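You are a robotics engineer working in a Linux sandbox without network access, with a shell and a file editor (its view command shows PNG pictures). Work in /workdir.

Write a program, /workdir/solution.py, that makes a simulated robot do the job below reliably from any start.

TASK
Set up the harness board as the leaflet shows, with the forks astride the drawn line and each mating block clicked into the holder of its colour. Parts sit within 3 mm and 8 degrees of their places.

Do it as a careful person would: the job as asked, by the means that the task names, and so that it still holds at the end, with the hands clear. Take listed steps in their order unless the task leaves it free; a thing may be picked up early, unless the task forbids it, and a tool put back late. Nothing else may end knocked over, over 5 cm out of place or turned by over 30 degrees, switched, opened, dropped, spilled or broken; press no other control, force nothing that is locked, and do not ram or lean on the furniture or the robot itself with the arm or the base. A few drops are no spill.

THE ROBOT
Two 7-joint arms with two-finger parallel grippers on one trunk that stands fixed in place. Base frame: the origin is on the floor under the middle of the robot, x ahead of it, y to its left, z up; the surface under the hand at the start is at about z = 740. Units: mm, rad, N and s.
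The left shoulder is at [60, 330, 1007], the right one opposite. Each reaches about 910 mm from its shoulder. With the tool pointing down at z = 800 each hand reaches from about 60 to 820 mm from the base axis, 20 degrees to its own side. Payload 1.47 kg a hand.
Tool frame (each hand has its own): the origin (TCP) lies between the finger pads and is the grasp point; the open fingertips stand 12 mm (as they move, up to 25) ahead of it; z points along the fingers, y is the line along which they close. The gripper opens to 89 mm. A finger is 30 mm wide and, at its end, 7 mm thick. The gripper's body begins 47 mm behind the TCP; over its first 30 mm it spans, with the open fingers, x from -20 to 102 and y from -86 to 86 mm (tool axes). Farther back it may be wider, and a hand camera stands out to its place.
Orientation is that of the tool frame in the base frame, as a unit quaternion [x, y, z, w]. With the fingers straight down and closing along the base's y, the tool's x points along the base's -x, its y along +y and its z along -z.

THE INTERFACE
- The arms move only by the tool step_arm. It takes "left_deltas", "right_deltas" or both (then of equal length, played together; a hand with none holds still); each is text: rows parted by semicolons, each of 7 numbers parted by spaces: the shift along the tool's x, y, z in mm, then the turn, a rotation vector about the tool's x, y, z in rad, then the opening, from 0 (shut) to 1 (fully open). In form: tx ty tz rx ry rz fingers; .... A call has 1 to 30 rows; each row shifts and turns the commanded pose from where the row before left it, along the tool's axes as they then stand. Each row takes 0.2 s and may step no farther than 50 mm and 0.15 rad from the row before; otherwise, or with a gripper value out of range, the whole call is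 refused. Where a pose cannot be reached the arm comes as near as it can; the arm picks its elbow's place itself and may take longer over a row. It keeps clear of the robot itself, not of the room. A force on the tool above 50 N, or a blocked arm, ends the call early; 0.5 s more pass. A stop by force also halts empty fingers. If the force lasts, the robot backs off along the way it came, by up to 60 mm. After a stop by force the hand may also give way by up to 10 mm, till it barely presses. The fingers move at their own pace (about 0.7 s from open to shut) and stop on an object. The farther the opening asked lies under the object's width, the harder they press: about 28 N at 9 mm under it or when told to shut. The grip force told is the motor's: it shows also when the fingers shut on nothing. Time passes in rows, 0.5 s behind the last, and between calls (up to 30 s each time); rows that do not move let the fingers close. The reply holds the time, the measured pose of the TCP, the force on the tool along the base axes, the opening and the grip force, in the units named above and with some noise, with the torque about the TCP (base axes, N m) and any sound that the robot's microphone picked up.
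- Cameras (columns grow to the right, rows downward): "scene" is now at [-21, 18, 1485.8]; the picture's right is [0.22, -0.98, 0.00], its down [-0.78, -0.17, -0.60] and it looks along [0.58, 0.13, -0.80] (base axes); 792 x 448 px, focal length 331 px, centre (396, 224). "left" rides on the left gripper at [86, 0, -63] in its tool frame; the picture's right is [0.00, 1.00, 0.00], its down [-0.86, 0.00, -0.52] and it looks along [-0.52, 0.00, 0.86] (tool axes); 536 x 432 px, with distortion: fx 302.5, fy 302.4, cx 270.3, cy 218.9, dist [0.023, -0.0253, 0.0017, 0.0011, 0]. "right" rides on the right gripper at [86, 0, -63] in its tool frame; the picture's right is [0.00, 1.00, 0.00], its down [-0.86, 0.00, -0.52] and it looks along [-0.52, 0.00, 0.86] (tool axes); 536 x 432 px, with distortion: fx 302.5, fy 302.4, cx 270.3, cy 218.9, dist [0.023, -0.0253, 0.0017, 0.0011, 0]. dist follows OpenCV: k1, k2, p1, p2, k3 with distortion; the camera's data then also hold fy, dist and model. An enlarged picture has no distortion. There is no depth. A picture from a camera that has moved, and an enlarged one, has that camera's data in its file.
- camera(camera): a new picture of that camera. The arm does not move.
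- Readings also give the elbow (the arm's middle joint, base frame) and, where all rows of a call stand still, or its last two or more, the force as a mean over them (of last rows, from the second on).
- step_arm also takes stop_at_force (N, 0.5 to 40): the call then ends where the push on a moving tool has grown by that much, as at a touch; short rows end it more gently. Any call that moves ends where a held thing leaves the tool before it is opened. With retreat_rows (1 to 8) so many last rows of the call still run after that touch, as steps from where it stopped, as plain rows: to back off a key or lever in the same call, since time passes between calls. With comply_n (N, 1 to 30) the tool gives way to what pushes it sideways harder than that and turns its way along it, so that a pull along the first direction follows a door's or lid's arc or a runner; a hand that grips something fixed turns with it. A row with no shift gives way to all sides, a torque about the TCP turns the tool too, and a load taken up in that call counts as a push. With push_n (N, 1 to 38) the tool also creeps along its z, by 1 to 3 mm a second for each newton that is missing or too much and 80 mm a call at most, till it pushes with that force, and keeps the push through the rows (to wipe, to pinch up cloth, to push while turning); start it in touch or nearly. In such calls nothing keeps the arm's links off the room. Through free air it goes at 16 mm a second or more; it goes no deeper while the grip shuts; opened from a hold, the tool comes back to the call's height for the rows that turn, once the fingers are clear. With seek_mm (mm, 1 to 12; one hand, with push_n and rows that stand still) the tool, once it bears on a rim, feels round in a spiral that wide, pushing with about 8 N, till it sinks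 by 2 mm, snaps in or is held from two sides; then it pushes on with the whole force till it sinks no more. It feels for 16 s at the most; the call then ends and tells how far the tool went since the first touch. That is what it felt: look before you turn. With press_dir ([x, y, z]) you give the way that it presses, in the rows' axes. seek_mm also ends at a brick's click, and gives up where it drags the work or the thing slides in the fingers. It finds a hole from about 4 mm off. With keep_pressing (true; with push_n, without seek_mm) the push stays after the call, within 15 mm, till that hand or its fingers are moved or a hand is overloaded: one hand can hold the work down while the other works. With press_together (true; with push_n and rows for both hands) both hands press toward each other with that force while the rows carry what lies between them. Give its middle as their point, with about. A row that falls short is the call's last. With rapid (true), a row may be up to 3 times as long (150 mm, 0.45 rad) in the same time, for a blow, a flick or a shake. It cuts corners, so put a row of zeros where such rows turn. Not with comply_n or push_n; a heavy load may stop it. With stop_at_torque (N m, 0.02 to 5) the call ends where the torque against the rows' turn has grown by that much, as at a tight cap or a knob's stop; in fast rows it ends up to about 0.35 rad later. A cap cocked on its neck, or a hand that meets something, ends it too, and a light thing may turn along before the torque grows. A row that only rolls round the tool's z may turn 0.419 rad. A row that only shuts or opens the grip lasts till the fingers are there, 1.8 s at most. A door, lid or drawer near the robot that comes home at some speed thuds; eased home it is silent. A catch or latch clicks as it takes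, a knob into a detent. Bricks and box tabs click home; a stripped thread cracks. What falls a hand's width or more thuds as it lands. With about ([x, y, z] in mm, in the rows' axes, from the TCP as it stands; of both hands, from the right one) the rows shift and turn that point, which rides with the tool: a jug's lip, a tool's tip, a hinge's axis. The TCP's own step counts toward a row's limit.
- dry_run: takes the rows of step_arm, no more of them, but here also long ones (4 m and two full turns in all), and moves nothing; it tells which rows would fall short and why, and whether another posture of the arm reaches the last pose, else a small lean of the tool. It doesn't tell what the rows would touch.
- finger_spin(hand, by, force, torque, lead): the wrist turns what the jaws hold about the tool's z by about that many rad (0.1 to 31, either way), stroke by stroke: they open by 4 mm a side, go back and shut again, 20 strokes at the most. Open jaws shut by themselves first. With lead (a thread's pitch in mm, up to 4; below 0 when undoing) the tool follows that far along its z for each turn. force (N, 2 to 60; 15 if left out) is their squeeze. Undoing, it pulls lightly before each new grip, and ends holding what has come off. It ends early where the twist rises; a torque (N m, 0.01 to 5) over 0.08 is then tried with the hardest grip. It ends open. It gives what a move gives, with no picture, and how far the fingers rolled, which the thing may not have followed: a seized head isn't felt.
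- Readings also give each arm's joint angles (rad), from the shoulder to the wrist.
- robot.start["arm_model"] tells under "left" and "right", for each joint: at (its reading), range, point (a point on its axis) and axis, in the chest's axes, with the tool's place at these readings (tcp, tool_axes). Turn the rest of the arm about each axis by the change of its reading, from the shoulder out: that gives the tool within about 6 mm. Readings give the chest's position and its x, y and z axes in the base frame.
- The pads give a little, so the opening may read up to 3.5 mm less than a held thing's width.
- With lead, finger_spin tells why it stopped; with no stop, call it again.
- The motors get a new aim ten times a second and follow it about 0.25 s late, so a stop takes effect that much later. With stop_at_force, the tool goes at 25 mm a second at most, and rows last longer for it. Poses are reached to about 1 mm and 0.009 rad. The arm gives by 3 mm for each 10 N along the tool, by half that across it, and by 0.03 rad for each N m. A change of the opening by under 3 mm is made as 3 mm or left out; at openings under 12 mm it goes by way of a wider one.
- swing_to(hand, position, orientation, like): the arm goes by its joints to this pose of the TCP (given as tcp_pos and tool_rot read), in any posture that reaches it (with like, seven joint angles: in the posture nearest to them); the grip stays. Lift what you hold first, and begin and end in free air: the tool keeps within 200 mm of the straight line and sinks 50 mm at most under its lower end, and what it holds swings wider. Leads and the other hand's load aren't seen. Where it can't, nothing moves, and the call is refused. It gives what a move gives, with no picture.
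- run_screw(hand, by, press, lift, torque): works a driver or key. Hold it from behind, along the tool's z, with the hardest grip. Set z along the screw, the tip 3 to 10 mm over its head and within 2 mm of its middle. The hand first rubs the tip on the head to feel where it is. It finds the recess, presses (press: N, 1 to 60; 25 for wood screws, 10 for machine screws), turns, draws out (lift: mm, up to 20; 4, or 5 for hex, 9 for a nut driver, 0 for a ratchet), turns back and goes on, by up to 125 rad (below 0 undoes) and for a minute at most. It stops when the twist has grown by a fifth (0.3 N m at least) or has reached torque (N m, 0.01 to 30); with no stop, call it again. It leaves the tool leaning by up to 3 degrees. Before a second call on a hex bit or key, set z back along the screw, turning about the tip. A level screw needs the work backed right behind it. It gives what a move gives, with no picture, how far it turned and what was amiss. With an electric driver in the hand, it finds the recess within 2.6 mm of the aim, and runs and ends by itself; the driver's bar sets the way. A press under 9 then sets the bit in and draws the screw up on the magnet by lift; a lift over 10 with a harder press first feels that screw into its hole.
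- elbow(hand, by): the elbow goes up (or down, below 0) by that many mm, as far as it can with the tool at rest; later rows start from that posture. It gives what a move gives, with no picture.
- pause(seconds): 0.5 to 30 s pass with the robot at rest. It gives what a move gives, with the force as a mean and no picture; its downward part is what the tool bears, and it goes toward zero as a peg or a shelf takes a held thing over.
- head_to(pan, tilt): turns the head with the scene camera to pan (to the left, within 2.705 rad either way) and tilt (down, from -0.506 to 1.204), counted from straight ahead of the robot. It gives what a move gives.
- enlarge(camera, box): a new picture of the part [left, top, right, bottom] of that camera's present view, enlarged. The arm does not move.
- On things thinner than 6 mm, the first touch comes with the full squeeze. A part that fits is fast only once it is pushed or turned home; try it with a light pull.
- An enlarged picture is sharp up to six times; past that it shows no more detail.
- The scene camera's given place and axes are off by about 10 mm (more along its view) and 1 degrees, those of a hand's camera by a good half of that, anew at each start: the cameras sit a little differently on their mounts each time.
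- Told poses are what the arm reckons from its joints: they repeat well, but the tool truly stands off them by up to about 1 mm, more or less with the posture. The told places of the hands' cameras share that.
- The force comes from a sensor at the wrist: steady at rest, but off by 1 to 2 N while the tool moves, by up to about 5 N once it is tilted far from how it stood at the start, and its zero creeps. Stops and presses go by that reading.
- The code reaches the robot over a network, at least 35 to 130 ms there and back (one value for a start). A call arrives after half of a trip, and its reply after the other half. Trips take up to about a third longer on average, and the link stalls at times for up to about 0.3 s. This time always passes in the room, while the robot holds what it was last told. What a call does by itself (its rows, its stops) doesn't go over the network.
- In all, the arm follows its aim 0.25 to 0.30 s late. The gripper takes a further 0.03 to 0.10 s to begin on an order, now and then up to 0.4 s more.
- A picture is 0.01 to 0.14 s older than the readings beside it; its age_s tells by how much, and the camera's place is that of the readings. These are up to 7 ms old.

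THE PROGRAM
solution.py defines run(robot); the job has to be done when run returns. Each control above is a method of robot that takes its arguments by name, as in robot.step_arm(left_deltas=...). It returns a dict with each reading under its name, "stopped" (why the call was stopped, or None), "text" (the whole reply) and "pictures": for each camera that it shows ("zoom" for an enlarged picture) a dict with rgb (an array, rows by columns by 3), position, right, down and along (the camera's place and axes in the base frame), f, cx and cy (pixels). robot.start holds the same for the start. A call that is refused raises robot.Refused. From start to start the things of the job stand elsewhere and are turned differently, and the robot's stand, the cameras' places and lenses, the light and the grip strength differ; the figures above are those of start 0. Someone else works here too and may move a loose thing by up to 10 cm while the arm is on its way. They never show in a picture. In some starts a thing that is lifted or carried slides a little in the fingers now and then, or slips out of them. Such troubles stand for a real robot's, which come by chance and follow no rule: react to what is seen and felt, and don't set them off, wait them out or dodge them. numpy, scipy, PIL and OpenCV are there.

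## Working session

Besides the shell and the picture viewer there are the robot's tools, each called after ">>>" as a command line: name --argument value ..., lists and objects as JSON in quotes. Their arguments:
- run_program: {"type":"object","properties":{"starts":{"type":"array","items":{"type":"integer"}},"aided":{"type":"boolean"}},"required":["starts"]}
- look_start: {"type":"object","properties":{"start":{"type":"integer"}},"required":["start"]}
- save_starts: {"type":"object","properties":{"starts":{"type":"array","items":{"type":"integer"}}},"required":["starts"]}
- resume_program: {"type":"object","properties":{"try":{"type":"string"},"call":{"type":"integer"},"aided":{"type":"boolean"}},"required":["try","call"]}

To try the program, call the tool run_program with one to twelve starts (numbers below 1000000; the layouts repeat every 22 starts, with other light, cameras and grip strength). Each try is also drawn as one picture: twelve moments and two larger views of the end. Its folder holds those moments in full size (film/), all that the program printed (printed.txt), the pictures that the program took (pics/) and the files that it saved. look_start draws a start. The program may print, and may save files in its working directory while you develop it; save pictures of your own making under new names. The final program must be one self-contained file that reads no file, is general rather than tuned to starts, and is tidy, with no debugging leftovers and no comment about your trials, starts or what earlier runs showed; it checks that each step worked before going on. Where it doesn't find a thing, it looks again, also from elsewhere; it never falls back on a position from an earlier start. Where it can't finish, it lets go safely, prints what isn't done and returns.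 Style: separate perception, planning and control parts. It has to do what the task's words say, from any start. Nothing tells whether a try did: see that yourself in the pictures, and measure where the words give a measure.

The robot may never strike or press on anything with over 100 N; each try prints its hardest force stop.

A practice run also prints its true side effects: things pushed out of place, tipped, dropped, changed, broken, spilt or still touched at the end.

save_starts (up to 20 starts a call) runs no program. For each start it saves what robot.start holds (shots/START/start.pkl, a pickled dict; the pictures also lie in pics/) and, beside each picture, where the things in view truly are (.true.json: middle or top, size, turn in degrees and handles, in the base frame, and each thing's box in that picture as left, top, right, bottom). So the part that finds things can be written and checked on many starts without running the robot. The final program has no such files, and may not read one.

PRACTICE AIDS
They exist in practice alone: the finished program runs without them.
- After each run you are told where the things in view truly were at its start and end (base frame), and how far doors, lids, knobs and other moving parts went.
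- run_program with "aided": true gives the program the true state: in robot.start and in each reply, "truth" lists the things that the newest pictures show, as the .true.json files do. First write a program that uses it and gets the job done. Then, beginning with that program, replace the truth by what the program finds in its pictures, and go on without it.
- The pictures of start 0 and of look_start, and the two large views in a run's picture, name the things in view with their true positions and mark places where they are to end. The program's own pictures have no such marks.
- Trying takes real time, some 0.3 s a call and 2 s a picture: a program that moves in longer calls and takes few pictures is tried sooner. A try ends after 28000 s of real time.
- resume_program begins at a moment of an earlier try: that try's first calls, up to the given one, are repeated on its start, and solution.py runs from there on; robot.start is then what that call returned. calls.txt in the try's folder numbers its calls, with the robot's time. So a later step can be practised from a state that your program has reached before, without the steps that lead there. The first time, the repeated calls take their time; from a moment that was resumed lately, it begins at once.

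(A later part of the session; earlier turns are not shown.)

View /workdir/dev/m0.png

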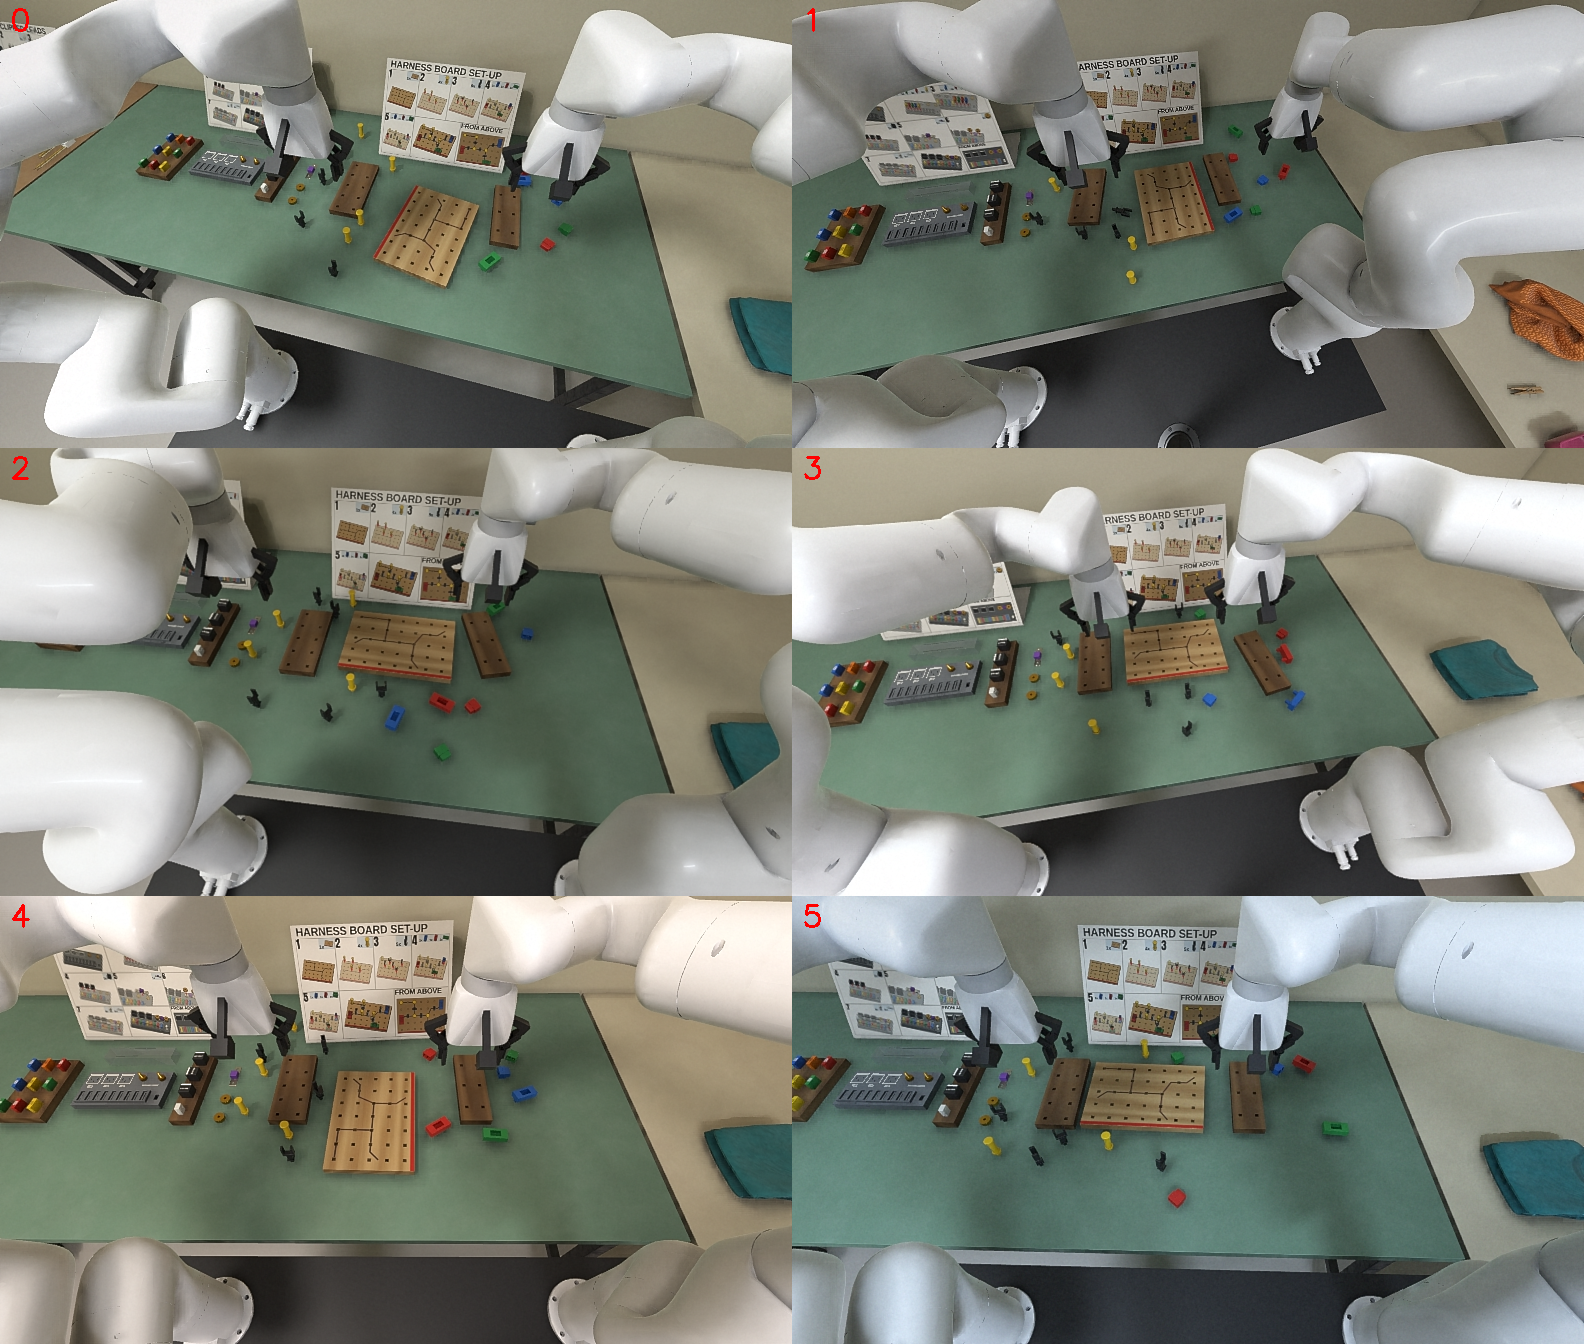

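View /workdir/dev/m1.png

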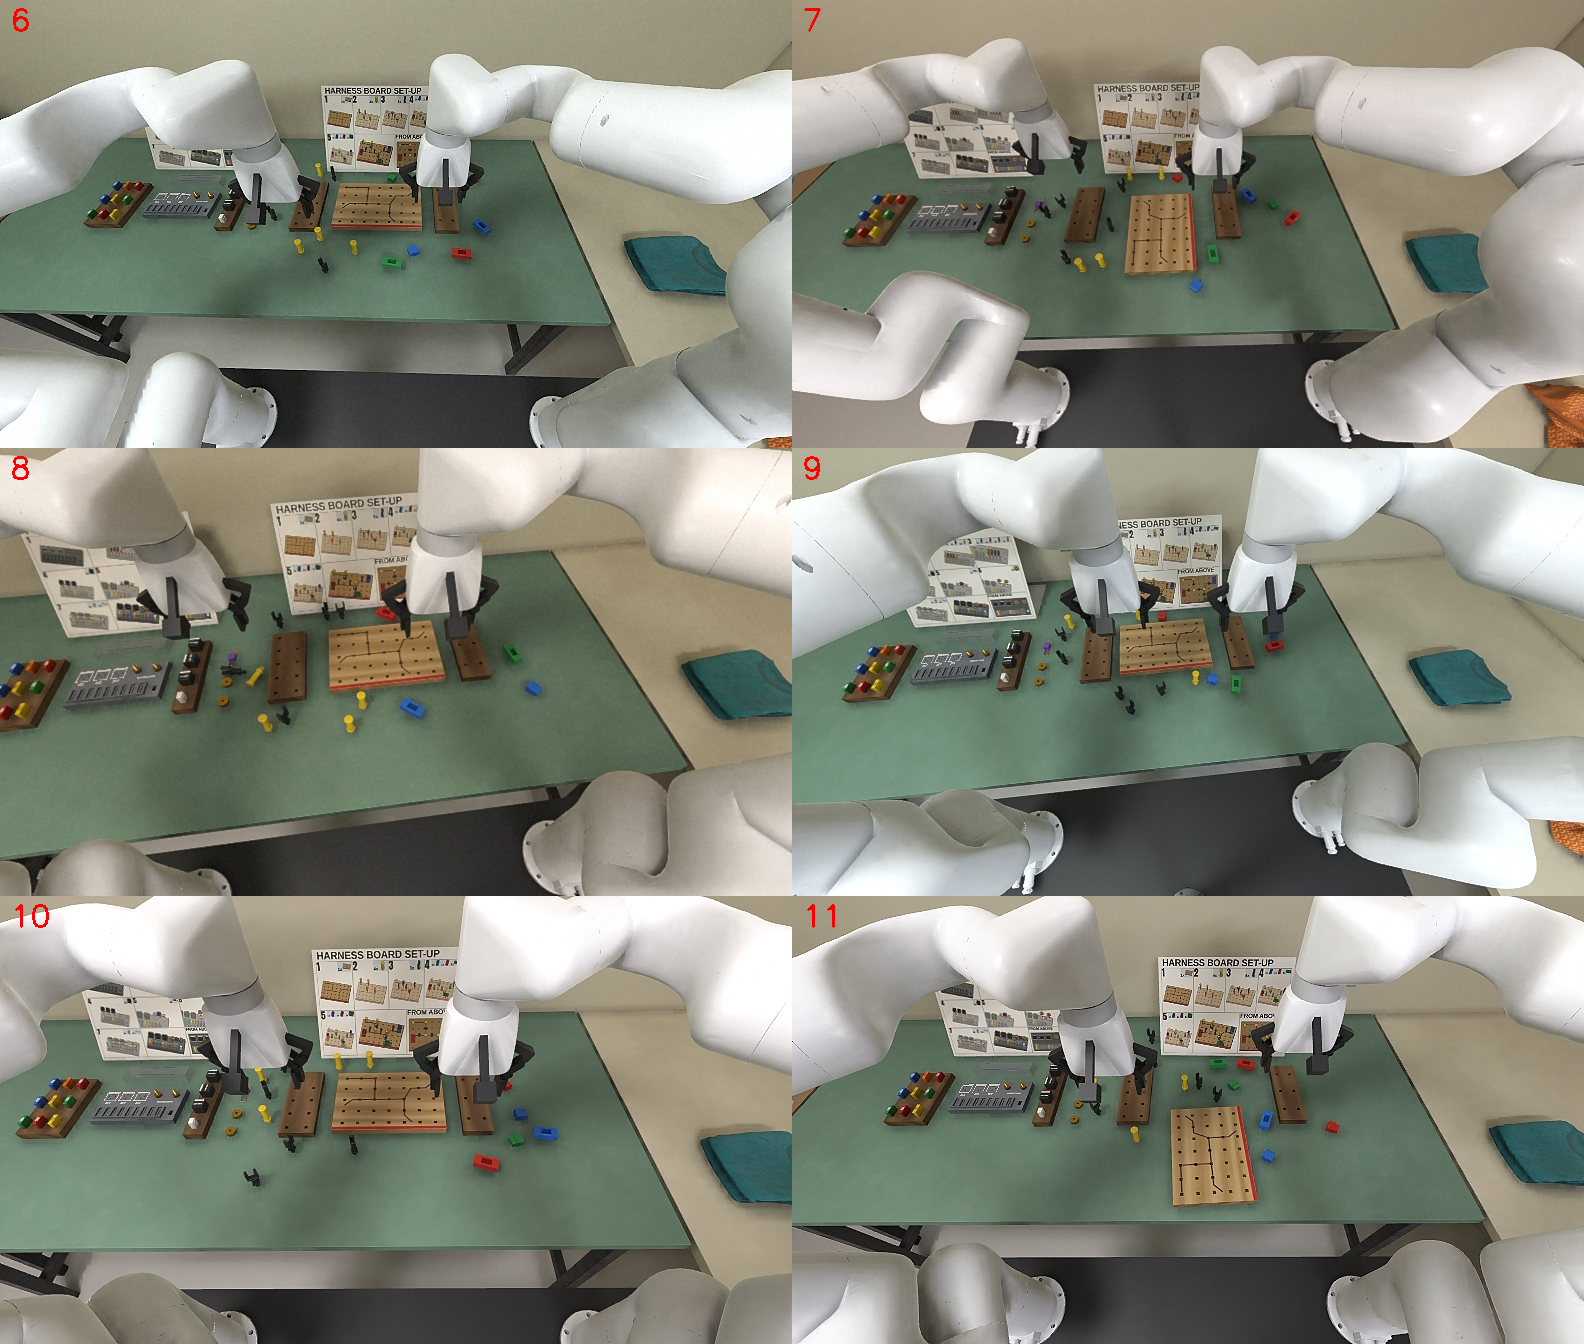

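```bash
cd /workdir; cat > dev/l2.py <<'E'
import json,glob
for i in range(22):
    th={}
    for c in ['scene','left','right']:
        t=json.load(open(f'shots/{i}/pics/000_{c}.true.json'))
        for x in t['things']: th[(x['name'],tuple(x['centre']))]=x
    ab={'harness board':'B','wire fork':'F','corner post':'P'}
    out=[]
    for (n,c),x in th.items():
        a=ab.get(n) or (n[0]+('H' if 'holder' in n else 'M'))
        z = '' if (x['tilt']==0 and c[2] in (750,771,770,755)) or (a[-1]=='M' and x['tilt']==90 and c[2]==749) else f"!!z{c[2]:.0f}t{x['tilt']}"
        out.append(f"{a}({c[0]:.0f},{c[1]:.0f}){z}")
    print(i,len(th),' '.join(out))
E
python3 dev/l2.py
```

```text
0 16 B(524,71) F(714,413) F(461,428) F(636,433) F(332,281) F(771,409) P(441,281) P(890,388) P(746,234) P(508,266) gH(458,-100) rH(846,-183) bH(782,-173) gM(626,-302) rM(557,-250) bM(738,-289)
1 16 B(525,-101) F(516,62)!!z747t93 F(440,174) F(731,58) F(424,79) F(518,305) P(275,51) P(771,187) P(641,259) P(377,37) gH(798,-403) rH(562,-506) bH(421,-277) gM(432,-357) rM(673,-358) bM(547,-424)
2 16 B(604,75) F(373,393) F(438,100) F(738,332) F(356,214) F(692,269) P(636,417) P(744,229) P(448,175) P(520,455) gH(765,-187)!!z758t10 rH(425,-47) bH(372,59) gM(304,-56) rM(431,-122) bM(690,-276)
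3 16 B(587,-60) F(412,32) F(309,-55) F(417,-76) F(730,-98) F(673,283) P(354,171) P(611,246) P(513,270) P(743,54) gH(784,-335) rH(516,-385)!!z753t90 bH(362,-360)!!z753t90 gM(727,-168) rM(598,-408) bM(401,-132)
4 16 B(488,66) F(557,205) F(376,248) F(688,378) F(720,209) F(729,324) P(508,387) P(814,314) P(636,365) P(439,264) gH(434,-223) rH(457,-91) bH(556,-315) gM(704,-315) rM(711,-84) bM(641,-280)
5 16 B(579,117) F(498,454) F(379,336) F(741,344) F(435,295) F(372,64) P(646,426) P(424,188) P(404,440) P(724,132) gH(482,-336) rH(692,-297) bH(799,-175) gM(720,43) rM(304,27) bM(686,-224)
6 16 B(687,90) F(822,264) F(624,432) F(769,416) F(427,226) F(722,434) P(540,261) P(493,148) P(842,320) P(493,311) gH(451,34) rH(487,-169) bH(591,-245) gM(833,47) rM(832,-259) bM(503,-27)
7 16 B(509,74) F(517,231) F(404,343) F(578,448) F(620,408) F(688,214) P(744,79) P(392,240) P(378,295) P(743,194) gH(411,-80) rH(539,-345) bH(640,-219) gM(607,-299) rM(744,22) bM(319,-28)
8 16 B(587,-60) F(750,91) F(413,189) F(735,225) F(583,335)!!z752t76 F(750,48) P(562,277)!!z750t89 P(433,8) P(374,40) P(402,230) gH(535,-396) rH(730,-82) bH(404,-108) gM(774,-330) rM(746,-178) bM(428,-419)
9 16 B(593,7) F(408,145) F(659,344) F(357,113) F(411,24) F(559,327) P(439,-79) P(790,242) P(714,325) P(734,91) gH(411,-198) rH(544,-354) bH(617,-369) gM(770,-340) rM(734,6) bM(446,-134)
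10 16 B(637,40) F(766,352) F(482,277) F(475,123) F(662,375) F(390,344) P(577,359) P(771,189) P(779,98) P(720,403) gH(778,-186) rH(432,-189) bH(516,-347) gM(504,-276) rM(691,-281) bM(588,-306)
11 16 B(428,-43) F(567,283) F(612,-71) F(884,144) F(665,-18) F(764,126) P(470,158) P(660,26) P(741,292) P(652,298) gH(758,-82) rH(752,-173) bH(526,-205) gM(670,-128) rM(507,-393) bM(417,-199)
12 16 B(637,40) F(787,380) F(786,336) F(553,376) F(487,121) F(775,171) P(773,260) P(416,307) P(612,366) P(748,217) gH(557,-330) rH(665,-188)!!z761t0 bH(388,-127) gM(716,-343) rM(483,-188) bM(662,-297)
13 16 B(481,-29) F(704,45) F(365,163) F(726,228)!!z747t93 F(495,135) F(669,-79) P(581,315) P(737,-2) P(634,331) P(750,321) gH(745,-299) rH(674,-316) bH(411,-258) gM(718,-75) rM(682,-160) bM(549,-399)
14 16 B(583,44) F(673,374) F(757,336) F(365,210) F(418,40) F(719,131) P(402,285) P(423,131) P(533,388) P(363,127) gH(474,-336) rH(409,-55) bH(411,-171) gM(477,-275) rM(570,-307) bM(674,-293)
15 16 B(603,51) F(374,70) F(732,243) F(455,52) F(394,316) F(639,383) P(795,318) P(753,354) P(361,123) P(742,121) gH(384,-235) rH(525,-312) bH(358,-57) gM(611,-386) rM(745,17) bM(335,-325)
16 16 B(597,74) F(446,466) F(344,229) F(783,393) F(721,329) F(586,449) P(385,395) P(459,409) P(545,398) P(392,224) gH(793,-186) rH(525,-261) bH(387,-190) gM(711,-259) rM(343,26) bM(604,-234)
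17 16 B(687,90) F(465,332) F(865,432) F(471,226) F(746,443) F(541,397) P(714,403)!!z750t89 P(552,216) P(845,343) P(830,112) gH(501,141) rH(720,-233) bH(516,28) gM(526,-87) rM(552,-282) bM(459,-126)
18 16 B(644,43) F(703,377)!!z747t93 F(448,170) F(795,283) F(523,363) F(482,77) P(749,350)!!z750t89 P(797,30) P(442,91) P(405,146) gH(438,-199) rH(824,-277) bH(681,-358) gM(471,-265) rM(588,-284) bM(477,-142)
19 16 B(636,-66) F(324,228) F(430,242) F(597,291) F(423,151) F(523,284) P(666,292) P(437,98) P(714,114) P(767,233) gH(385,-158) rH(444,-32) bH(393,-428) gM(332,-261) rM(621,-392) bM(564,-379)
20 16 B(589,29) F(348,200) F(364,276) F(630,399) F(406,331) F(763,303) P(761,356) P(395,46) P(421,102) P(730,261) gH(397,-13) rH(366,-95) bH(695,-280) gM(607,-285) rM(593,-352) bM(388,-164)
21 16 B(587,90) F(345,132) F(416,291) F(454,65) F(419,214) F(426,136) P(430,408) P(775,327) P(752,183) P(579,428) gH(371,-36) rH(670,-279) bH(756,-280) gM(587,-238) rM(729,77) bM(390,-121)
```

```bash
cd /workdir; cat > solution.py <<'E'
import numpy as np
def run(robot):
    r=robot.enlarge(camera='scene', box=[375,50,535,180])
    print(r['text'])
    print(r['pictures'].keys(), {k:(v if k!='rgb' else v.shape) for k,v in r['pictures']['zoom'].items()})
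    r=robot.enlarge(camera='scene', box=[380,55,470,120])
    r=robot.enlarge(camera='scene', box=[445,60,535,125])
    r=robot.enlarge(camera='scene', box=[375,108,465,173])
    r=robot.enlarge(camera='scene', box=[435,112,525,177])
    r=robot.enlarge(camera='right', box=[260,90,330,160])
    r=robot.enlarge(camera='right', box=[140,170,210,260])
    r=robot.enlarge(camera='right', box=[160,265,280,360])
    r=robot.enlarge(camera='left', box=[240,160,310,250])
    r=robot.enlarge(camera='left', box=[345,165,415,235])
    r=robot.enlarge(camera='left', box=[30,100,250,320])
    r=robot.step_arm(left_deltas="0 0 0 0 0 0 1")
    print(r['text']); print(r['pictures'].keys())
    print(dir(robot))
E
```

```text
(no output)
```

>>> run_program --starts '[0]' --aided true

```text
start 0: the program ran to its end; ended at 1 s after 12 calls; force stops 0; side effects: none; picture: runs/003_start0/film.png
truly, at the start (base frame, mm): harness board middle [524.0, 71.0, 750.0], turned 169.0 degrees; wire fork middle [714.0, 413.0, 771.0], turned 70.0 degrees; wire fork middle [461.0, 428.0, 771.0], turned 162.0 degrees; wire fork middle [636.0, 433.0, 771.0], turned 2.0 degrees; wire fork middle [332.0, 281.0, 771.0], turned 0.0 degrees; wire fork middle [771.0, 409.0, 771.0], turned 12.0 degrees; corner post middle [441.0, 281.0, 770.0], turned -82.0 degrees; corner post middle [890.0, 388.0, 770.0], turned 47.0 degrees; corner post middle [746.0, 234.0, 770.0], turned -166.0 degrees; corner post middle [508.0, 266.0, 770.0], turned -112.0 degrees; green holder middle [458.0, -100.0, 755.0], turned 141.0 degrees; red holder middle [846.0, -183.0, 755.0], turned -164.0 degrees; blue holder middle [782.0, -173.0, 755.0], turned 98.0 degrees; green mating block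 middle [626.0, -302.0, 749.0], turned -32.0 degrees; red mating block middle [557.0, -250.0, 749.0], turned 56.0 degrees; blue mating block middle [738.0, -289.0, 749.0], turned -126.0 degrees
truly, at the end (base frame, mm): harness board middle [524.0, 71.0, 750.0], turned 169.0 degrees; wire fork middle [714.0, 413.0, 771.0], turned 70.0 degrees; wire fork middle [461.0, 428.0, 771.0], turned 162.0 degrees; wire fork middle [636.0, 433.0, 771.0], turned 2.0 degrees; wire fork middle [332.0, 281.0, 771.0], turned 0.0 degrees; wire fork middle [771.0, 409.0, 771.0], turned 12.0 degrees; corner post middle [441.0, 281.0, 770.0], turned -82.0 degrees; corner post middle [890.0, 388.0, 770.0], turned 47.0 degrees; corner post middle [746.0, 234.0, 770.0], turned -166.0 degrees; corner post middle [508.0, 266.0, 770.0], turned -112.0 degrees; green holder middle [458.0, -100.0, 755.0], turned 141.0 degrees; red holder middle [846.0, -183.0, 755.0], turned -164.0 degrees; blue holder middle [782.0, -173.0, 755.0], turned 98.0 degrees; green mating block middle [626.0, -302.0, 749.0], turned -32.0 degrees; red mating block middle [557.0, -250.0, 749.0], turned 56.0 degrees; blue mating block middle [738.0, -289.0, 749.0], turned -126.0 degrees
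3.45 times; it has an f, cx and cy of its own
dict_keys(['zoom']) {'position': array([ -21. ,   18. , 1485.8]), 'right': array([ 0.2165, -0.9763,  0.    ]), 'down': array([-0.7818, -0.1734, -0.599 ]), 'along': array([ 0.5848,  0.1297, -0.8007]), 'f': 1139.9, 'cx': 192.7, 'cy': 599.6, 'age_s': 0.079, 'rgb': (448, 792, 3)}
clock: 1.2
left_tcp_pos: [366.4, 282.5, 1086.5]
left_tool_rot: [0.0, 1.0, 0.001, 0.0]
left_wrist_force: [0.0, 0.1, 0.0]
left_mean force: [0.0, 0.1, 0.0]
left_wrist_torque: [-0.02, 0.0, 0.0]
left_width: 88.7
left_grip_force: 0.1
left_joint angles: [1.11, -0.768, -0.616, 2.19, -0.414, 1.614, -2.522]
left_elbow: [10.1, 498.0, 1248.1]
right_tcp_pos: [443.6, -132.5, 1059.9]
right_tool_rot: [0.0, 1.0, 0.0, 0.0]
right_wrist_force: [0.1, 0.0, 0.0]
right_mean force: [0.01, 0.0, 0.0]
right_wrist_torque: [0.0, 0.01, 0.0]
right_width: 88.7
right_grip_force: 0.1
right_joint angles: [0.979, -0.183, -0.457, 1.95, -0.082, 1.358, -2.597]
right_elbow: [75.0, -349.0, 1304.0]
left joints allow a turn about the tool's z of: [1.571, -6.283]
chest position: [0.0, 0.1, 1007.0]
chest axes: [[1.0, 0.0, 0.0], [0.0, 1.0, 0.0], [0.0, 0.0, 1.0]]
head pan, tilt: [0.218, 0.929]
dict_keys([])
['Refused', '__class__', '__delattr__', '__dict__', '__dir__', '__doc__', '__eq__', '__firstlineno__', '__format__', '__ge__', '__getattr__', '__getattribute__', '__getstate__', '__gt__', '__hash__', '__init__', '__init_subclass__', '__le__', '__lt__', '__module__', '__ne__', '__new__', '__reduce__', '__reduce_ex__', '__repr__', '__setattr__', '__sizeof__', '__static_attributes__', '__str__', '__subclasshook__', '__weakref__', '_answer', '_n', 'start']
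```

```bash
cd /workdir; ls -R runs/003_start0 | head -70; cat runs/003_start0/calls.txt; head -c 1500 runs/003_start0/printed.txt
```

```text
runs/003_start0:
calls.txt
film
film.png
pics
printed.txt
solution.py

runs/003_start0/film:
00_0s.png
01_0s.png
02_0s.png
03_0s.png
04_0s.png
05_0s.png
06_1s.png
07_1s.png
08_1s.png
09_1s.png
10_1s.png
11_1s.png

runs/003_start0/pics:
000_left.json
000_left.png
000_right.json
000_right.png
000_scene.json
000_scene.png
001_zoom.json
001_zoom.png
002_zoom.json
002_zoom.png
003_zoom.json
003_zoom.png
004_zoom.json
004_zoom.png
005_zoom.json
005_zoom.png
006_zoom.json
006_zoom.png
007_zoom.json
007_zoom.png
008_zoom.json
008_zoom.png
009_zoom.json
009_zoom.png
010_zoom.json
010_zoom.png
011_zoom.json
011_zoom.png
1 0.0 s enlarge
2 0.1 s enlarge
3 0.1 s enlarge
4 0.2 s enlarge
5 0.2 s enlarge
6 0.3 s enlarge
7 0.3 s enlarge
8 0.4 s enlarge
9 0.4 s enlarge
10 0.5 s enlarge
11 0.5 s enlarge
12 1.2 s step_arm
3.45 times; it has an f, cx and cy of its own
dict_keys(['zoom']) {'position': array([ -21. ,   18. , 1485.8]), 'right': array([ 0.2165, -0.9763,  0.    ]), 'down': array([-0.7818, -0.1734, -0.599 ]), 'along': array([ 0.5848,  0.1297, -0.8007]), 'f': 1139.9, 'cx': 192.7, 'cy': 599.6, 'age_s': 0.079, 'rgb': (448, 792, 3)}
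clock: 1.2
left_tcp_pos: [366.4, 282.5, 1086.5]
left_tool_rot: [0.0, 1.0, 0.001, 0.0]
left_wrist_force: [0.0, 0.1, 0.0]
left_mean force: [0.0, 0.1, 0.0]
left_wrist_torque: [-0.02, 0.0, 0.0]
left_width: 88.7
left_grip_force: 0.1
left_joint angles: [1.11, -0.768, -0.616, 2.19, -0.414, 1.614, -2.522]
left_elbow: [10.1, 498.0, 1248.1]
right_tcp_pos: [443.6, -132.5, 1059.9]
right_tool_rot: [0.0, 1.0, 0.0, 0.0]
right_wrist_force: [0.1, 0.0, 0.0]
right_mean force: [0.01, 0.0, 0.0]
right_wrist_torque: [0.0, 0.01, 0.0]
right_width: 88.7
right_grip_force: 0.1
right_joint angles: [0.979, -0.183, -0.457, 1.95, -0.082, 1.358, -2.597]
right_elbow: [75.0, -349.0, 1304.0]
left joints allow a turn about the tool's z of: [1.571, -6.283]
chest position: [0.0, 0.1, 1007.0]
chest axes: [[1.0, 0.0, 0.0], [0.0, 1.0, 0.0], [0.0, 0.0, 1.0]]
head pan, tilt: [0.218, 0.929]
dict_keys([])
['Refused', '__class__', '__delattr__', '__dict__', '__dir__', '__doc__', '__eq__', '__firstlineno__', '__format__', '__ge__', '__getattr__', '__getattribute__', '__getstate__', '__gt__', '__hash__', '__init__', '__init_subclass__', '__le__', '__lt__', '__module__', '__ne__', '__new__', '__reduce__', '_
```

View /workdir/runs/003_start0/film.png

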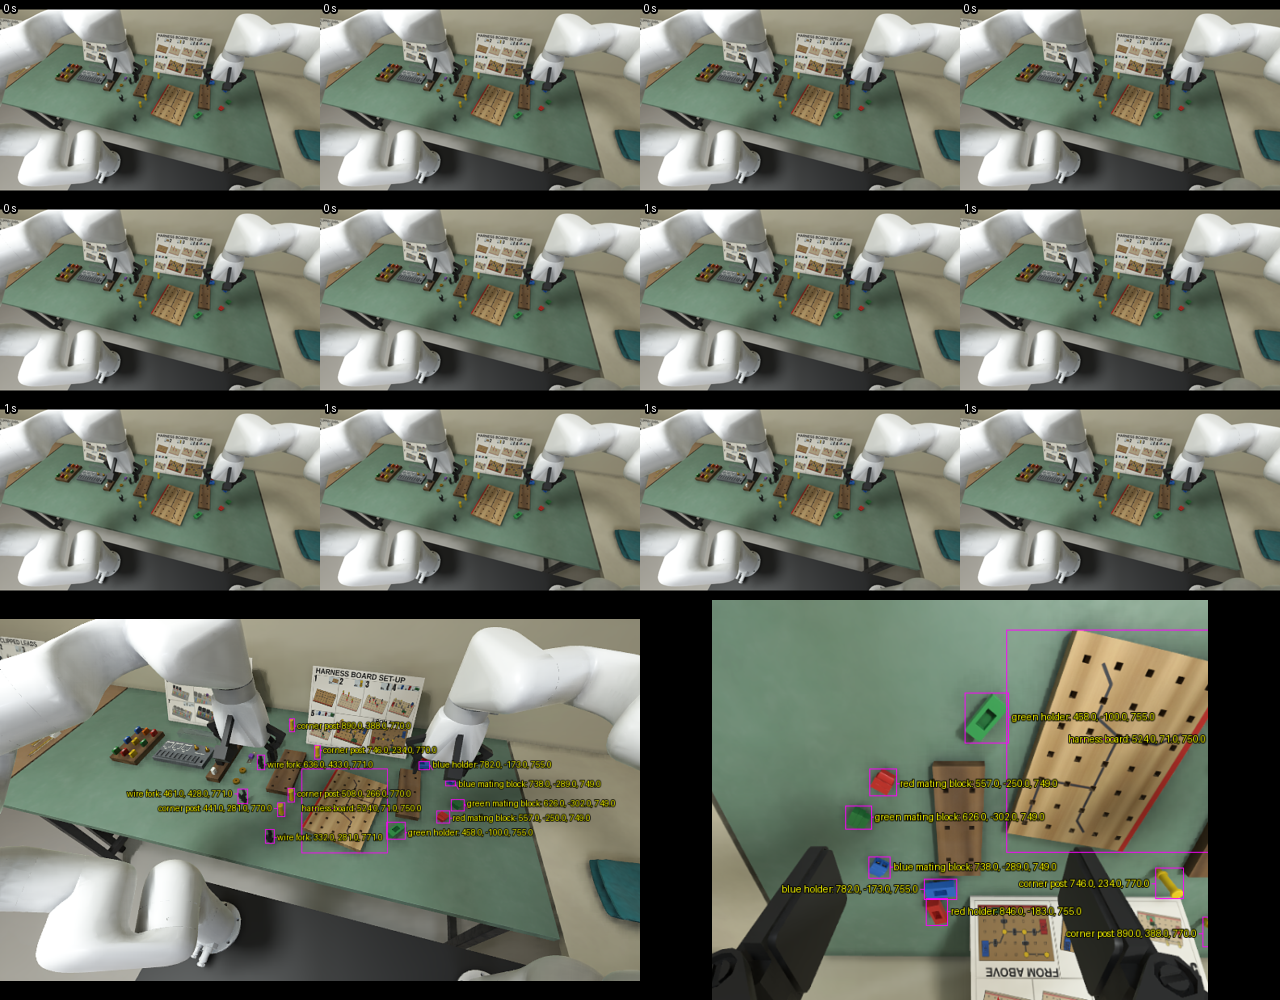

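View /workdir/runs/003_start0/pics/001_zoom.png

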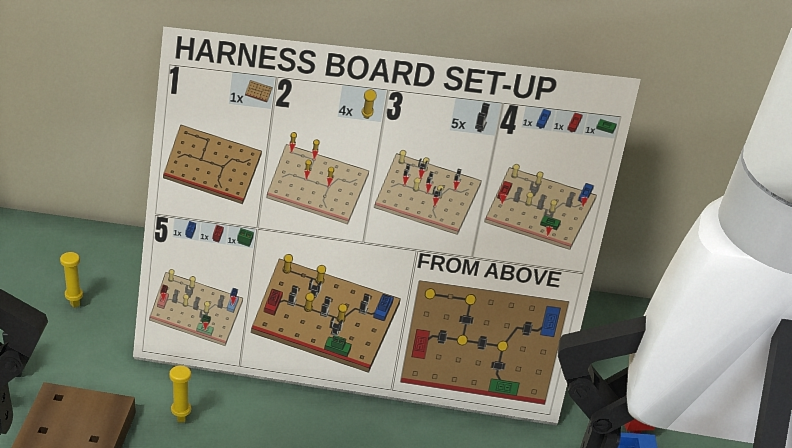

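```bash
cd /workdir; cat > dev/mont.py <<'E'
import sys,cv2,numpy as np
def mont(files,out,cols,scale=1.0):
    ims=[cv2.imread(f) if isinstance(f,str) else f for f in files]
    ims=[cv2.resize(i,None,fx=scale,fy=scale,interpolation=cv2.INTER_AREA if scale<1 else cv2.INTER_CUBIC) for i in ims]
    h=max(i.shape[0] for i in ims); w=max(i.shape[1] for i in ims)
    rows=(len(ims)+cols-1)//cols
    m=np.zeros((rows*h,cols*w,3),np.uint8)
    for k,i in enumerate(ims):
        r,c=divmod(k,cols); m[r*h:r*h+i.shape[0],c*w:c*w+i.shape[1]]=i
        if isinstance(files[k],str): cv2.putText(m,files[k].split('/')[-1][:-4],(c*w+3,r*h+14),0,0.45,(0,255,255),1)
    cv2.imwrite(out,m)
if __name__=='__main__':
    mont(sys.argv[4:],sys.argv[1],int(sys.argv[2]),float(sys.argv[3]))
E
P=runs/003_start0/pics; python3 dev/mont.py dev/a.png 2 1 $P/00[2-5]_zoom.png;  python3 dev/mont.py dev/b.png 3 1 $P/00[6-9]_zoom.png $P/01[01]_zoom.png
```

```text
(no output)
```

View /workdir/dev/a.png

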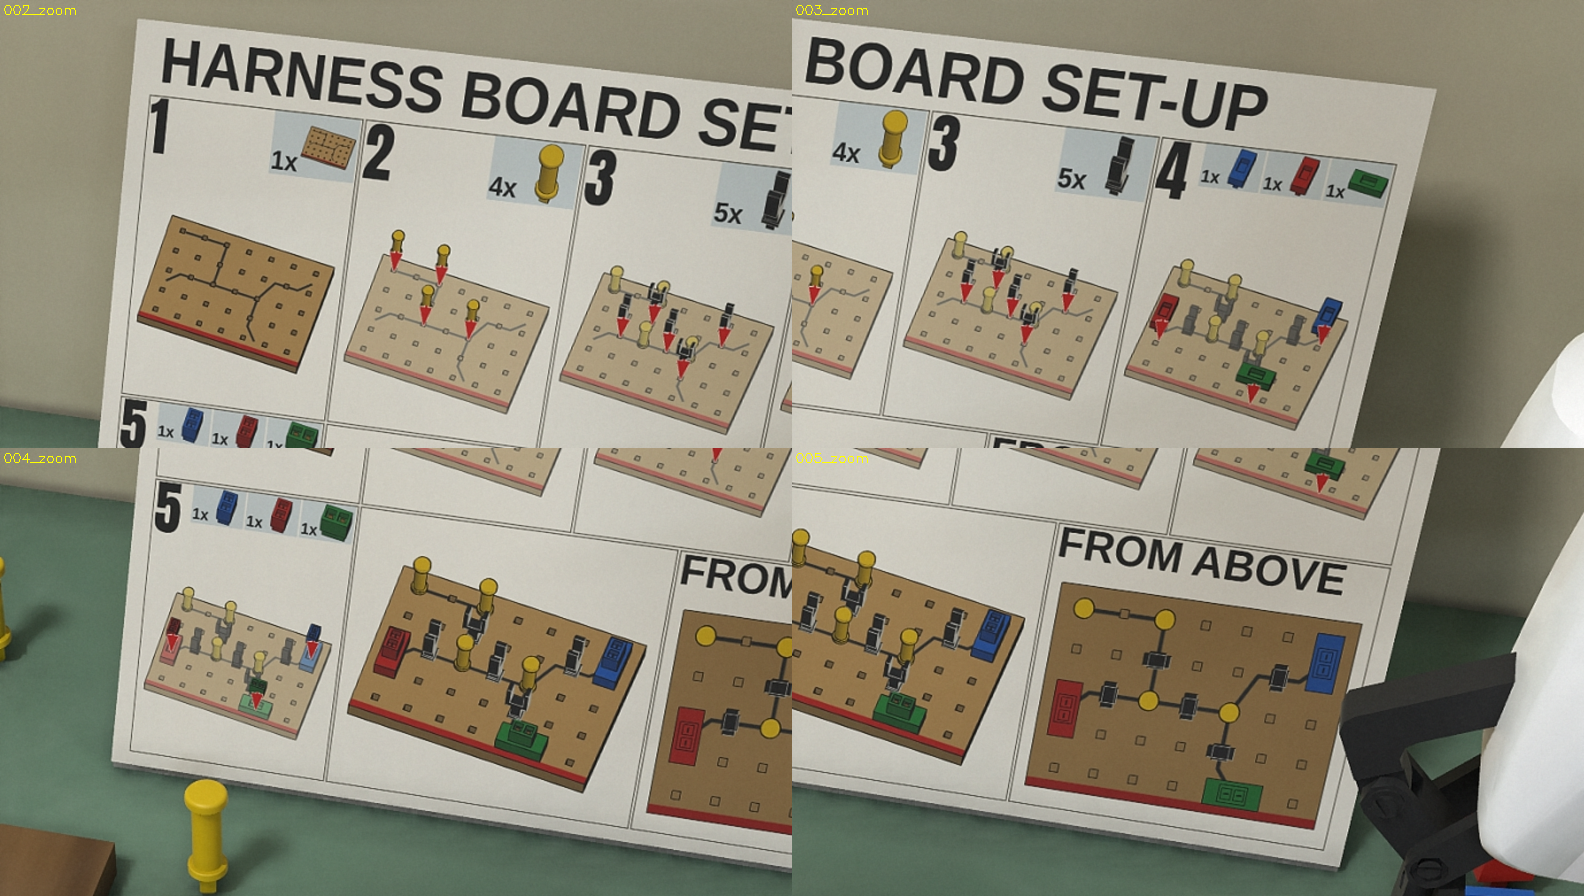

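View /workdir/dev/b.png

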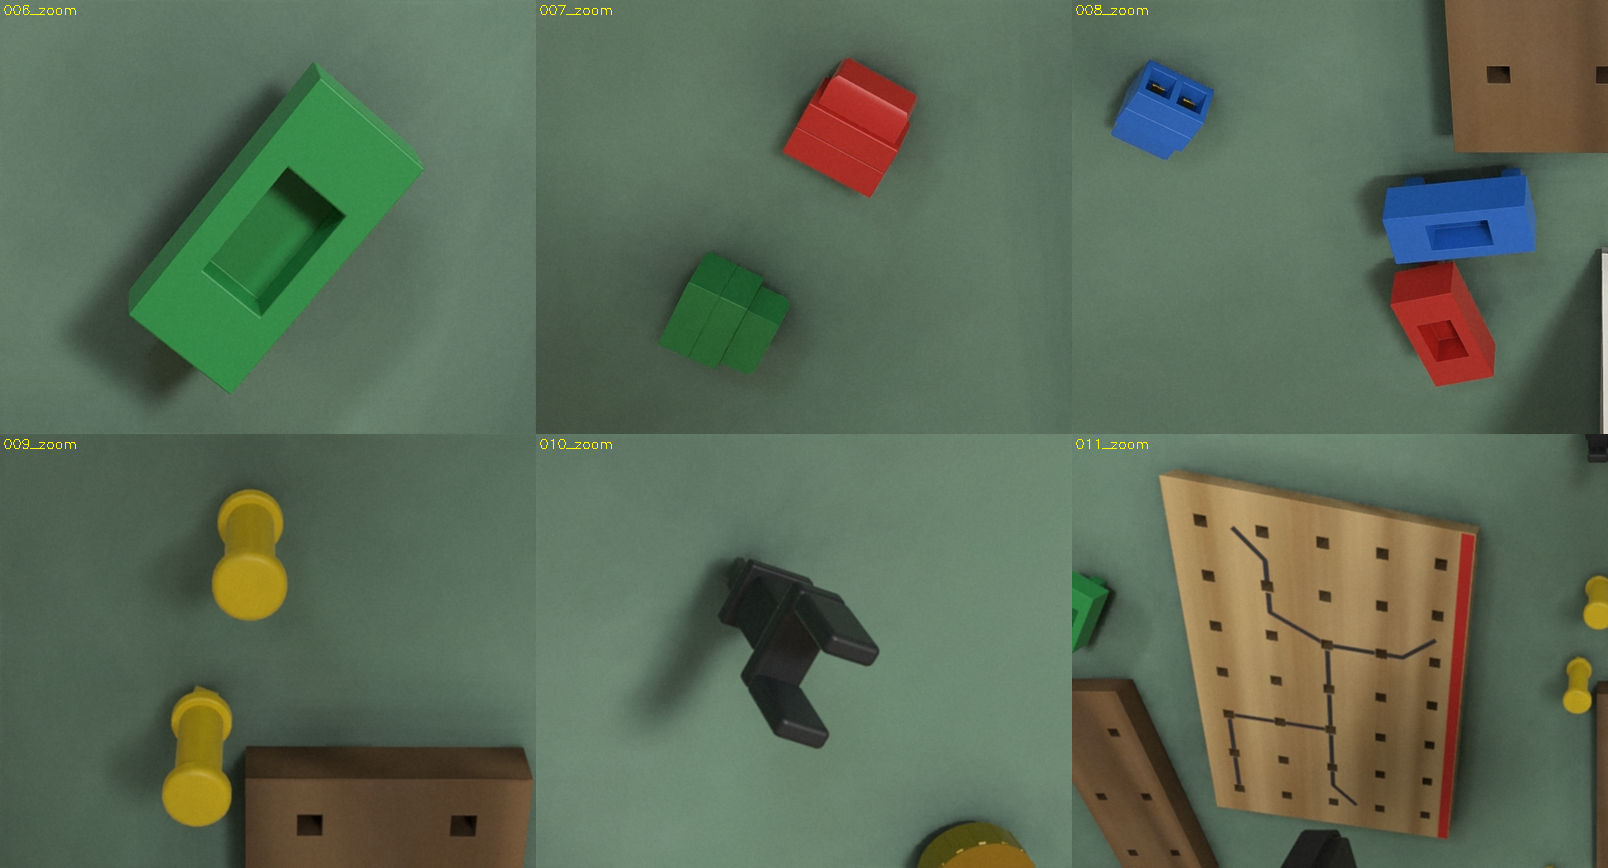

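```bash
cd /workdir; cat > dev/kin0.py <<'E'
import pickle, numpy as np
from scipy.spatial.transform import Rotation as Rot
np.set_printoptions(precision=2,suppress=True,linewidth=150)
def zero_model(m):
    # returns points/axes at q=0
    P=np.array(m['point'],float);A=np.array(m['axis'],float);q=np.array(m['at'])
    tcp=np.array(m['tcp'],float);R=np.array(m['tool_axes'],float).T
    for i in range(7):
        r=Rot.from_rotvec(-q[i]*A[i]/np.linalg.norm(A[i])).as_matrix()
        for j in range(i+1,7):
            P[j]=P[i]+r@(P[j]-P[i]);A[j]=r@A[j]
        tcp=P[i]+r@(tcp-P[i]);R=r@R
    return P,A,tcp,R
for s in (0,5):
    st=pickle.load(open(f'shots/{s}/start.pkl','rb'))
    for h in ('left','right'):
        P,A,tcp,R=zero_model(st['arm_model'][h])
        print(h);print(np.hstack([P,A]));print(tcp);print(R)
for s in range(22):
    st=pickle.load(open(f'shots/{s}/start.pkl','rb'))
    print(s,st['left_joint angles'],st['right_joint angles'],[ (round(st['pictures'][c]['f']),round(st['pictures'][c]['cx']),st['pictures'][c]['rgb'].shape[:2]) for c in ('scene','left')], st['pictures']['left']['dist'][:2])
E
python3 dev/kin0.py
cat > solution.py <<'E'
import numpy as np
from scipy.spatial.transform import Rotation as Rot
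def run(robot):
    st=robot.start
    rows=lambda d,n:';'.join(['%f %f %f 0 0 0 1'%tuple(np.array(d)/n)]*n)
    L=np.array([330,420,1090])-st['left_tcp_pos'];R=np.array([330,-420,1090])-st['right_tcp_pos']
    f=np.array([-1,1,-1])
    robot.step_arm(left_deltas=rows(L*f,10),right_deltas=rows(R*f,10))
    p=robot.camera(camera='scene')['pictures']['scene']
    b=[t for t in st['truth'] if t['name']=='harness board'] if isinstance(st['truth'],list) else None
    print(type(st['truth']))
    im=p['rgb']
    X=np.array([880,0,850])-p['position']
    u=p['cx']+p['f']*X@p['right']/(X@p['along']);v=p['cy']+p['f']*X@p['down']/(X@p['along'])
    robot.enlarge(camera='scene',box=[int(u-130),int(max(v-75,0)),int(u+130),int(v+75)])
E
```

```text
left
[[ 60.   330.     0.     0.     0.    -1.  ]
 [ 60.   330.     0.     0.     1.     0.  ]
 [ 60.04 330.03 293.    -0.     0.    -1.  ]
 [112.47 329.98 292.95  -0.     1.     0.  ]
 [ 34.91 329.92 635.43  -0.     0.    -1.  ]
 [ 34.91 329.92 635.43  -0.     1.     0.  ]
 [-41.11 329.94 732.48   0.     0.    -1.  ]]
[-41.06 329.87 882.28]
[[-1.  0. -0.]
 [-0. -1. -0.]
 [-0. -0.  1.]]
right
[[  60.   -330.      0.      0.      0.      1.  ]
 [  60.   -330.      0.      0.      1.      0.  ]
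 [  59.96 -330.02  293.01   -0.     -0.      1.  ]
 [ 112.47 -330.01  293.03   -0.      1.      0.  ]
 [  34.98 -330.03  635.48   -0.     -0.      1.  ]
 [  34.98 -330.03  635.48   -0.      1.      0.  ]
 [ -41.11 -330.02  732.46   -0.     -0.      1.  ]]
[ -41.19 -329.99  882.26]
[[-1.  0. -0.]
 [-0. -1. -0.]
 [-0. -0.  1.]]
left
[[ 60.   330.     0.     0.     0.    -1.  ]
 [ 60.   330.     0.     0.     1.     0.  ]
 [ 59.99 329.94 292.98   0.     0.    -1.  ]
 [112.51 329.97 293.04   0.     1.     0.  ]
 [ 35.07 329.96 635.57  -0.    -0.    -1.  ]
 [ 35.07 329.96 635.57   0.     1.    -0.  ]
 [-40.92 330.01 732.56  -0.    -0.    -1.  ]]
[-40.83 330.02 882.36]
[[-1. -0.  0.]
 [ 0. -1.  0.]
 [ 0.  0.  1.]]
right
[[  60.   -330.      0.      0.      0.      1.  ]
 [  60.   -330.      0.     -0.      1.      0.  ]
 [  59.95 -330.02  293.     -0.     -0.      1.  ]
 [ 112.52 -329.97  292.96    0.      1.     -0.  ]
 [  34.96 -329.95  635.43    0.      0.      1.  ]
 [  34.96 -329.95  635.43   -0.      1.     -0.  ]
 [ -40.95 -330.01  732.48    0.      0.      1.  ]]
[ -40.94 -330.04  882.28]
[[-1.  0.  0.]
 [-0. -1.  0.]
 [ 0.  0.  1.]]
0 [1.11, -0.768, -0.616, 2.19, -0.414, 1.614, -2.522] [0.979, -0.183, -0.457, 1.95, -0.082, 1.358, -2.597] [(331, 396, (448, 792)), (302, 270, (432, 536))] [ 0.02 -0.03]
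1 [0.695, -0.23, -0.028, 1.998, -0.007, 1.374, -2.471] [-1.03, -0.311, 0.82, 2.204, 0.246, 1.164, 2.81] [(277, 396, (448, 792)), (302, 270, (432, 536))] [ 0.02 -0.03]
2 [-1.016, -0.508, 0.757, 2.105, 0.346, 1.428, 2.765] [0.091, 0.152, 0.407, 1.726, -0.063, 1.278, -2.632] [(362, 396, (448, 792)), (302, 270, (432, 536))] [ 0.02 -0.03]
3 [0.239, 0.052, 0.283, 1.925, -0.016, 1.164, -2.613] [1.429, -0.529, -0.846, 2.119, -0.394, 1.405, -2.416] [(317, 396, (448, 792)), (302, 270, (432, 536))] [ 0.02 -0.03]
4 [1.255, -0.492, -0.857, 2.126, -0.375, 1.37, -2.602] [0.737, -0.143, -0.236, 2.063, -0.035, 1.218, -2.627] [(362, 396, (448, 792)), (302, 270, (432, 536))] [ 0.02 -0.03]
5 [1.19, -0.531, -0.922, 2.183, -0.428, 1.325, -2.688] [0.471, -0.052, 0.073, 1.984, 0.003, 1.21, -2.599] [(371, 396, (448, 792)), (302, 270, (432, 536))] [ 0.02 -0.03]
6 [1.415, -0.798, -0.81, 2.213, -0.548, 1.545, -2.344] [0.482, -0.021, 0.091, 1.881, 0.002, 1.283, -2.569] [(301, 396, (448, 792)), (302, 270, (432, 536))] [ 0.02 -0.03]
7 [-1.419, 0.473, 1.693, 1.925, -0.487, 1.311, -2.716] [0.483, -0.01, 0.094, 1.918, 0.002, 1.234, -2.566] [(289, 396, (448, 792)), (302, 270, (432, 536))] [ 0.02 -0.03]
8 [1.201, -0.445, -0.789, 2.077, -0.314, 1.398, -2.621] [1.054, -0.422, -0.386, 2.094, -0.159, 1.44, -2.421] [(356, 396, (448, 792)), (302, 270, (432, 536))] [ 0.02 -0.03]
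9 [0.663, -0.25, -0.01, 1.962, -0.003, 1.429, -2.489] [1.054, -0.529, -0.401, 2.131, -0.199, 1.506, -2.426] [(285, 396, (448, 792)), (302, 270, (432, 536))] [ 0.02 -0.03]
10 [0.639, -0.419, -0.271, 2.122, -0.112, 1.422, -2.737] [0.883, -0.293, -0.215, 2.014, -0.063, 1.414, -2.456] [(368, 396, (448, 792)), (302, 270, (432, 536))] [ 0.02 -0.03]
11 [1.072, -0.452, -0.403, 2.091, -0.173, 1.471, -2.417] [1.44, -0.487, -0.827, 2.012, -0.353, 1.478, -2.435] [(324, 396, (448, 792)), (302, 270, (432, 536))] [ 0.02 -0.03]
12 [0.939, -0.367, -0.714, 2.124, -0.244, 1.307, -2.817] [0.447, -0.068, 0.093, 1.925, 0.007, 1.283, -2.606] [(359, 396, (448, 792)), (302, 270, (432, 536))] [ 0.02 -0.03]
13 [1.115, -0.344, -0.744, 1.943, -0.232, 1.461, -2.716] [1.41, -0.517, -0.862, 2.19, -0.396, 1.325, -2.424] [(363, 396, (448, 792)), (302, 270, (432, 536))] [ 0.02 -0.03]
14 [0.689, -0.276, -0.253, 2.084, -0.07, 1.325, -2.677] [1.447, -0.394, -0.885, 2.128, -0.316, 1.286, -2.45] [(328, 396, (448, 792)), (302, 270, (432, 536))] [ 0.02 -0.03]
15 [0.658, -0.34, -0.251, 2.023, -0.086, 1.452, -2.709] [1.23, -0.222, -0.712, 2.14, -0.157, 1.175, -2.552] [(330, 396, (448, 792)), (302, 270, (432, 536))] [ 0.02 -0.03]
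16 [1.161, -0.787, -0.648, 2.201, -0.442, 1.614, -2.491] [0.798, -0.26, -0.131, 2.021, -0.035, 1.377, -2.464] [(362, 396, (448, 792)), (302, 270, (432, 536))] [ 0.02 -0.03]
17 [0.972, -0.504, -0.707, 2.258, -0.332, 1.293, -2.717] [0.651, -0.201, 0.026, 1.932, 0.005, 1.412, -2.466] [(300, 396, (448, 792)), (302, 270, (432, 536))] [ 0.02 -0.03]
18 [1.419, -0.745, -0.831, 2.218, -0.527, 1.489, -2.356] [0.789, -0.26, -0.126, 2.039, -0.033, 1.361, -2.466] [(311, 396, (448, 792)), (302, 270, (432, 536))] [ 0.02 -0.03]
19 [0.682, -0.298, -0.26, 2.136, -0.079, 1.295, -2.686] [1.438, -0.433, -0.895, 2.185, -0.351, 1.257, -2.438] [(304, 396, (448, 792)), (302, 270, (432, 536))] [ 0.02 -0.03]
20 [1.497, -0.604, -0.838, 2.007, -0.436, 1.566, -2.377] [0.518, -0.058, 0.016, 2.047, 0.0, 1.152, -2.609] [(302, 396, (448, 792)), (302, 270, (432, 536))] [ 0.02 -0.03]
21 [1.381, -0.871, -0.827, 2.182, -0.599, 1.623, -2.409] [0.51, 0.014, 0.089, 1.808, 0.0, 1.321, -2.543] [(327, 396, (448, 792)), (302, 270, (432, 536))] [ 0.02 -0.03]
```

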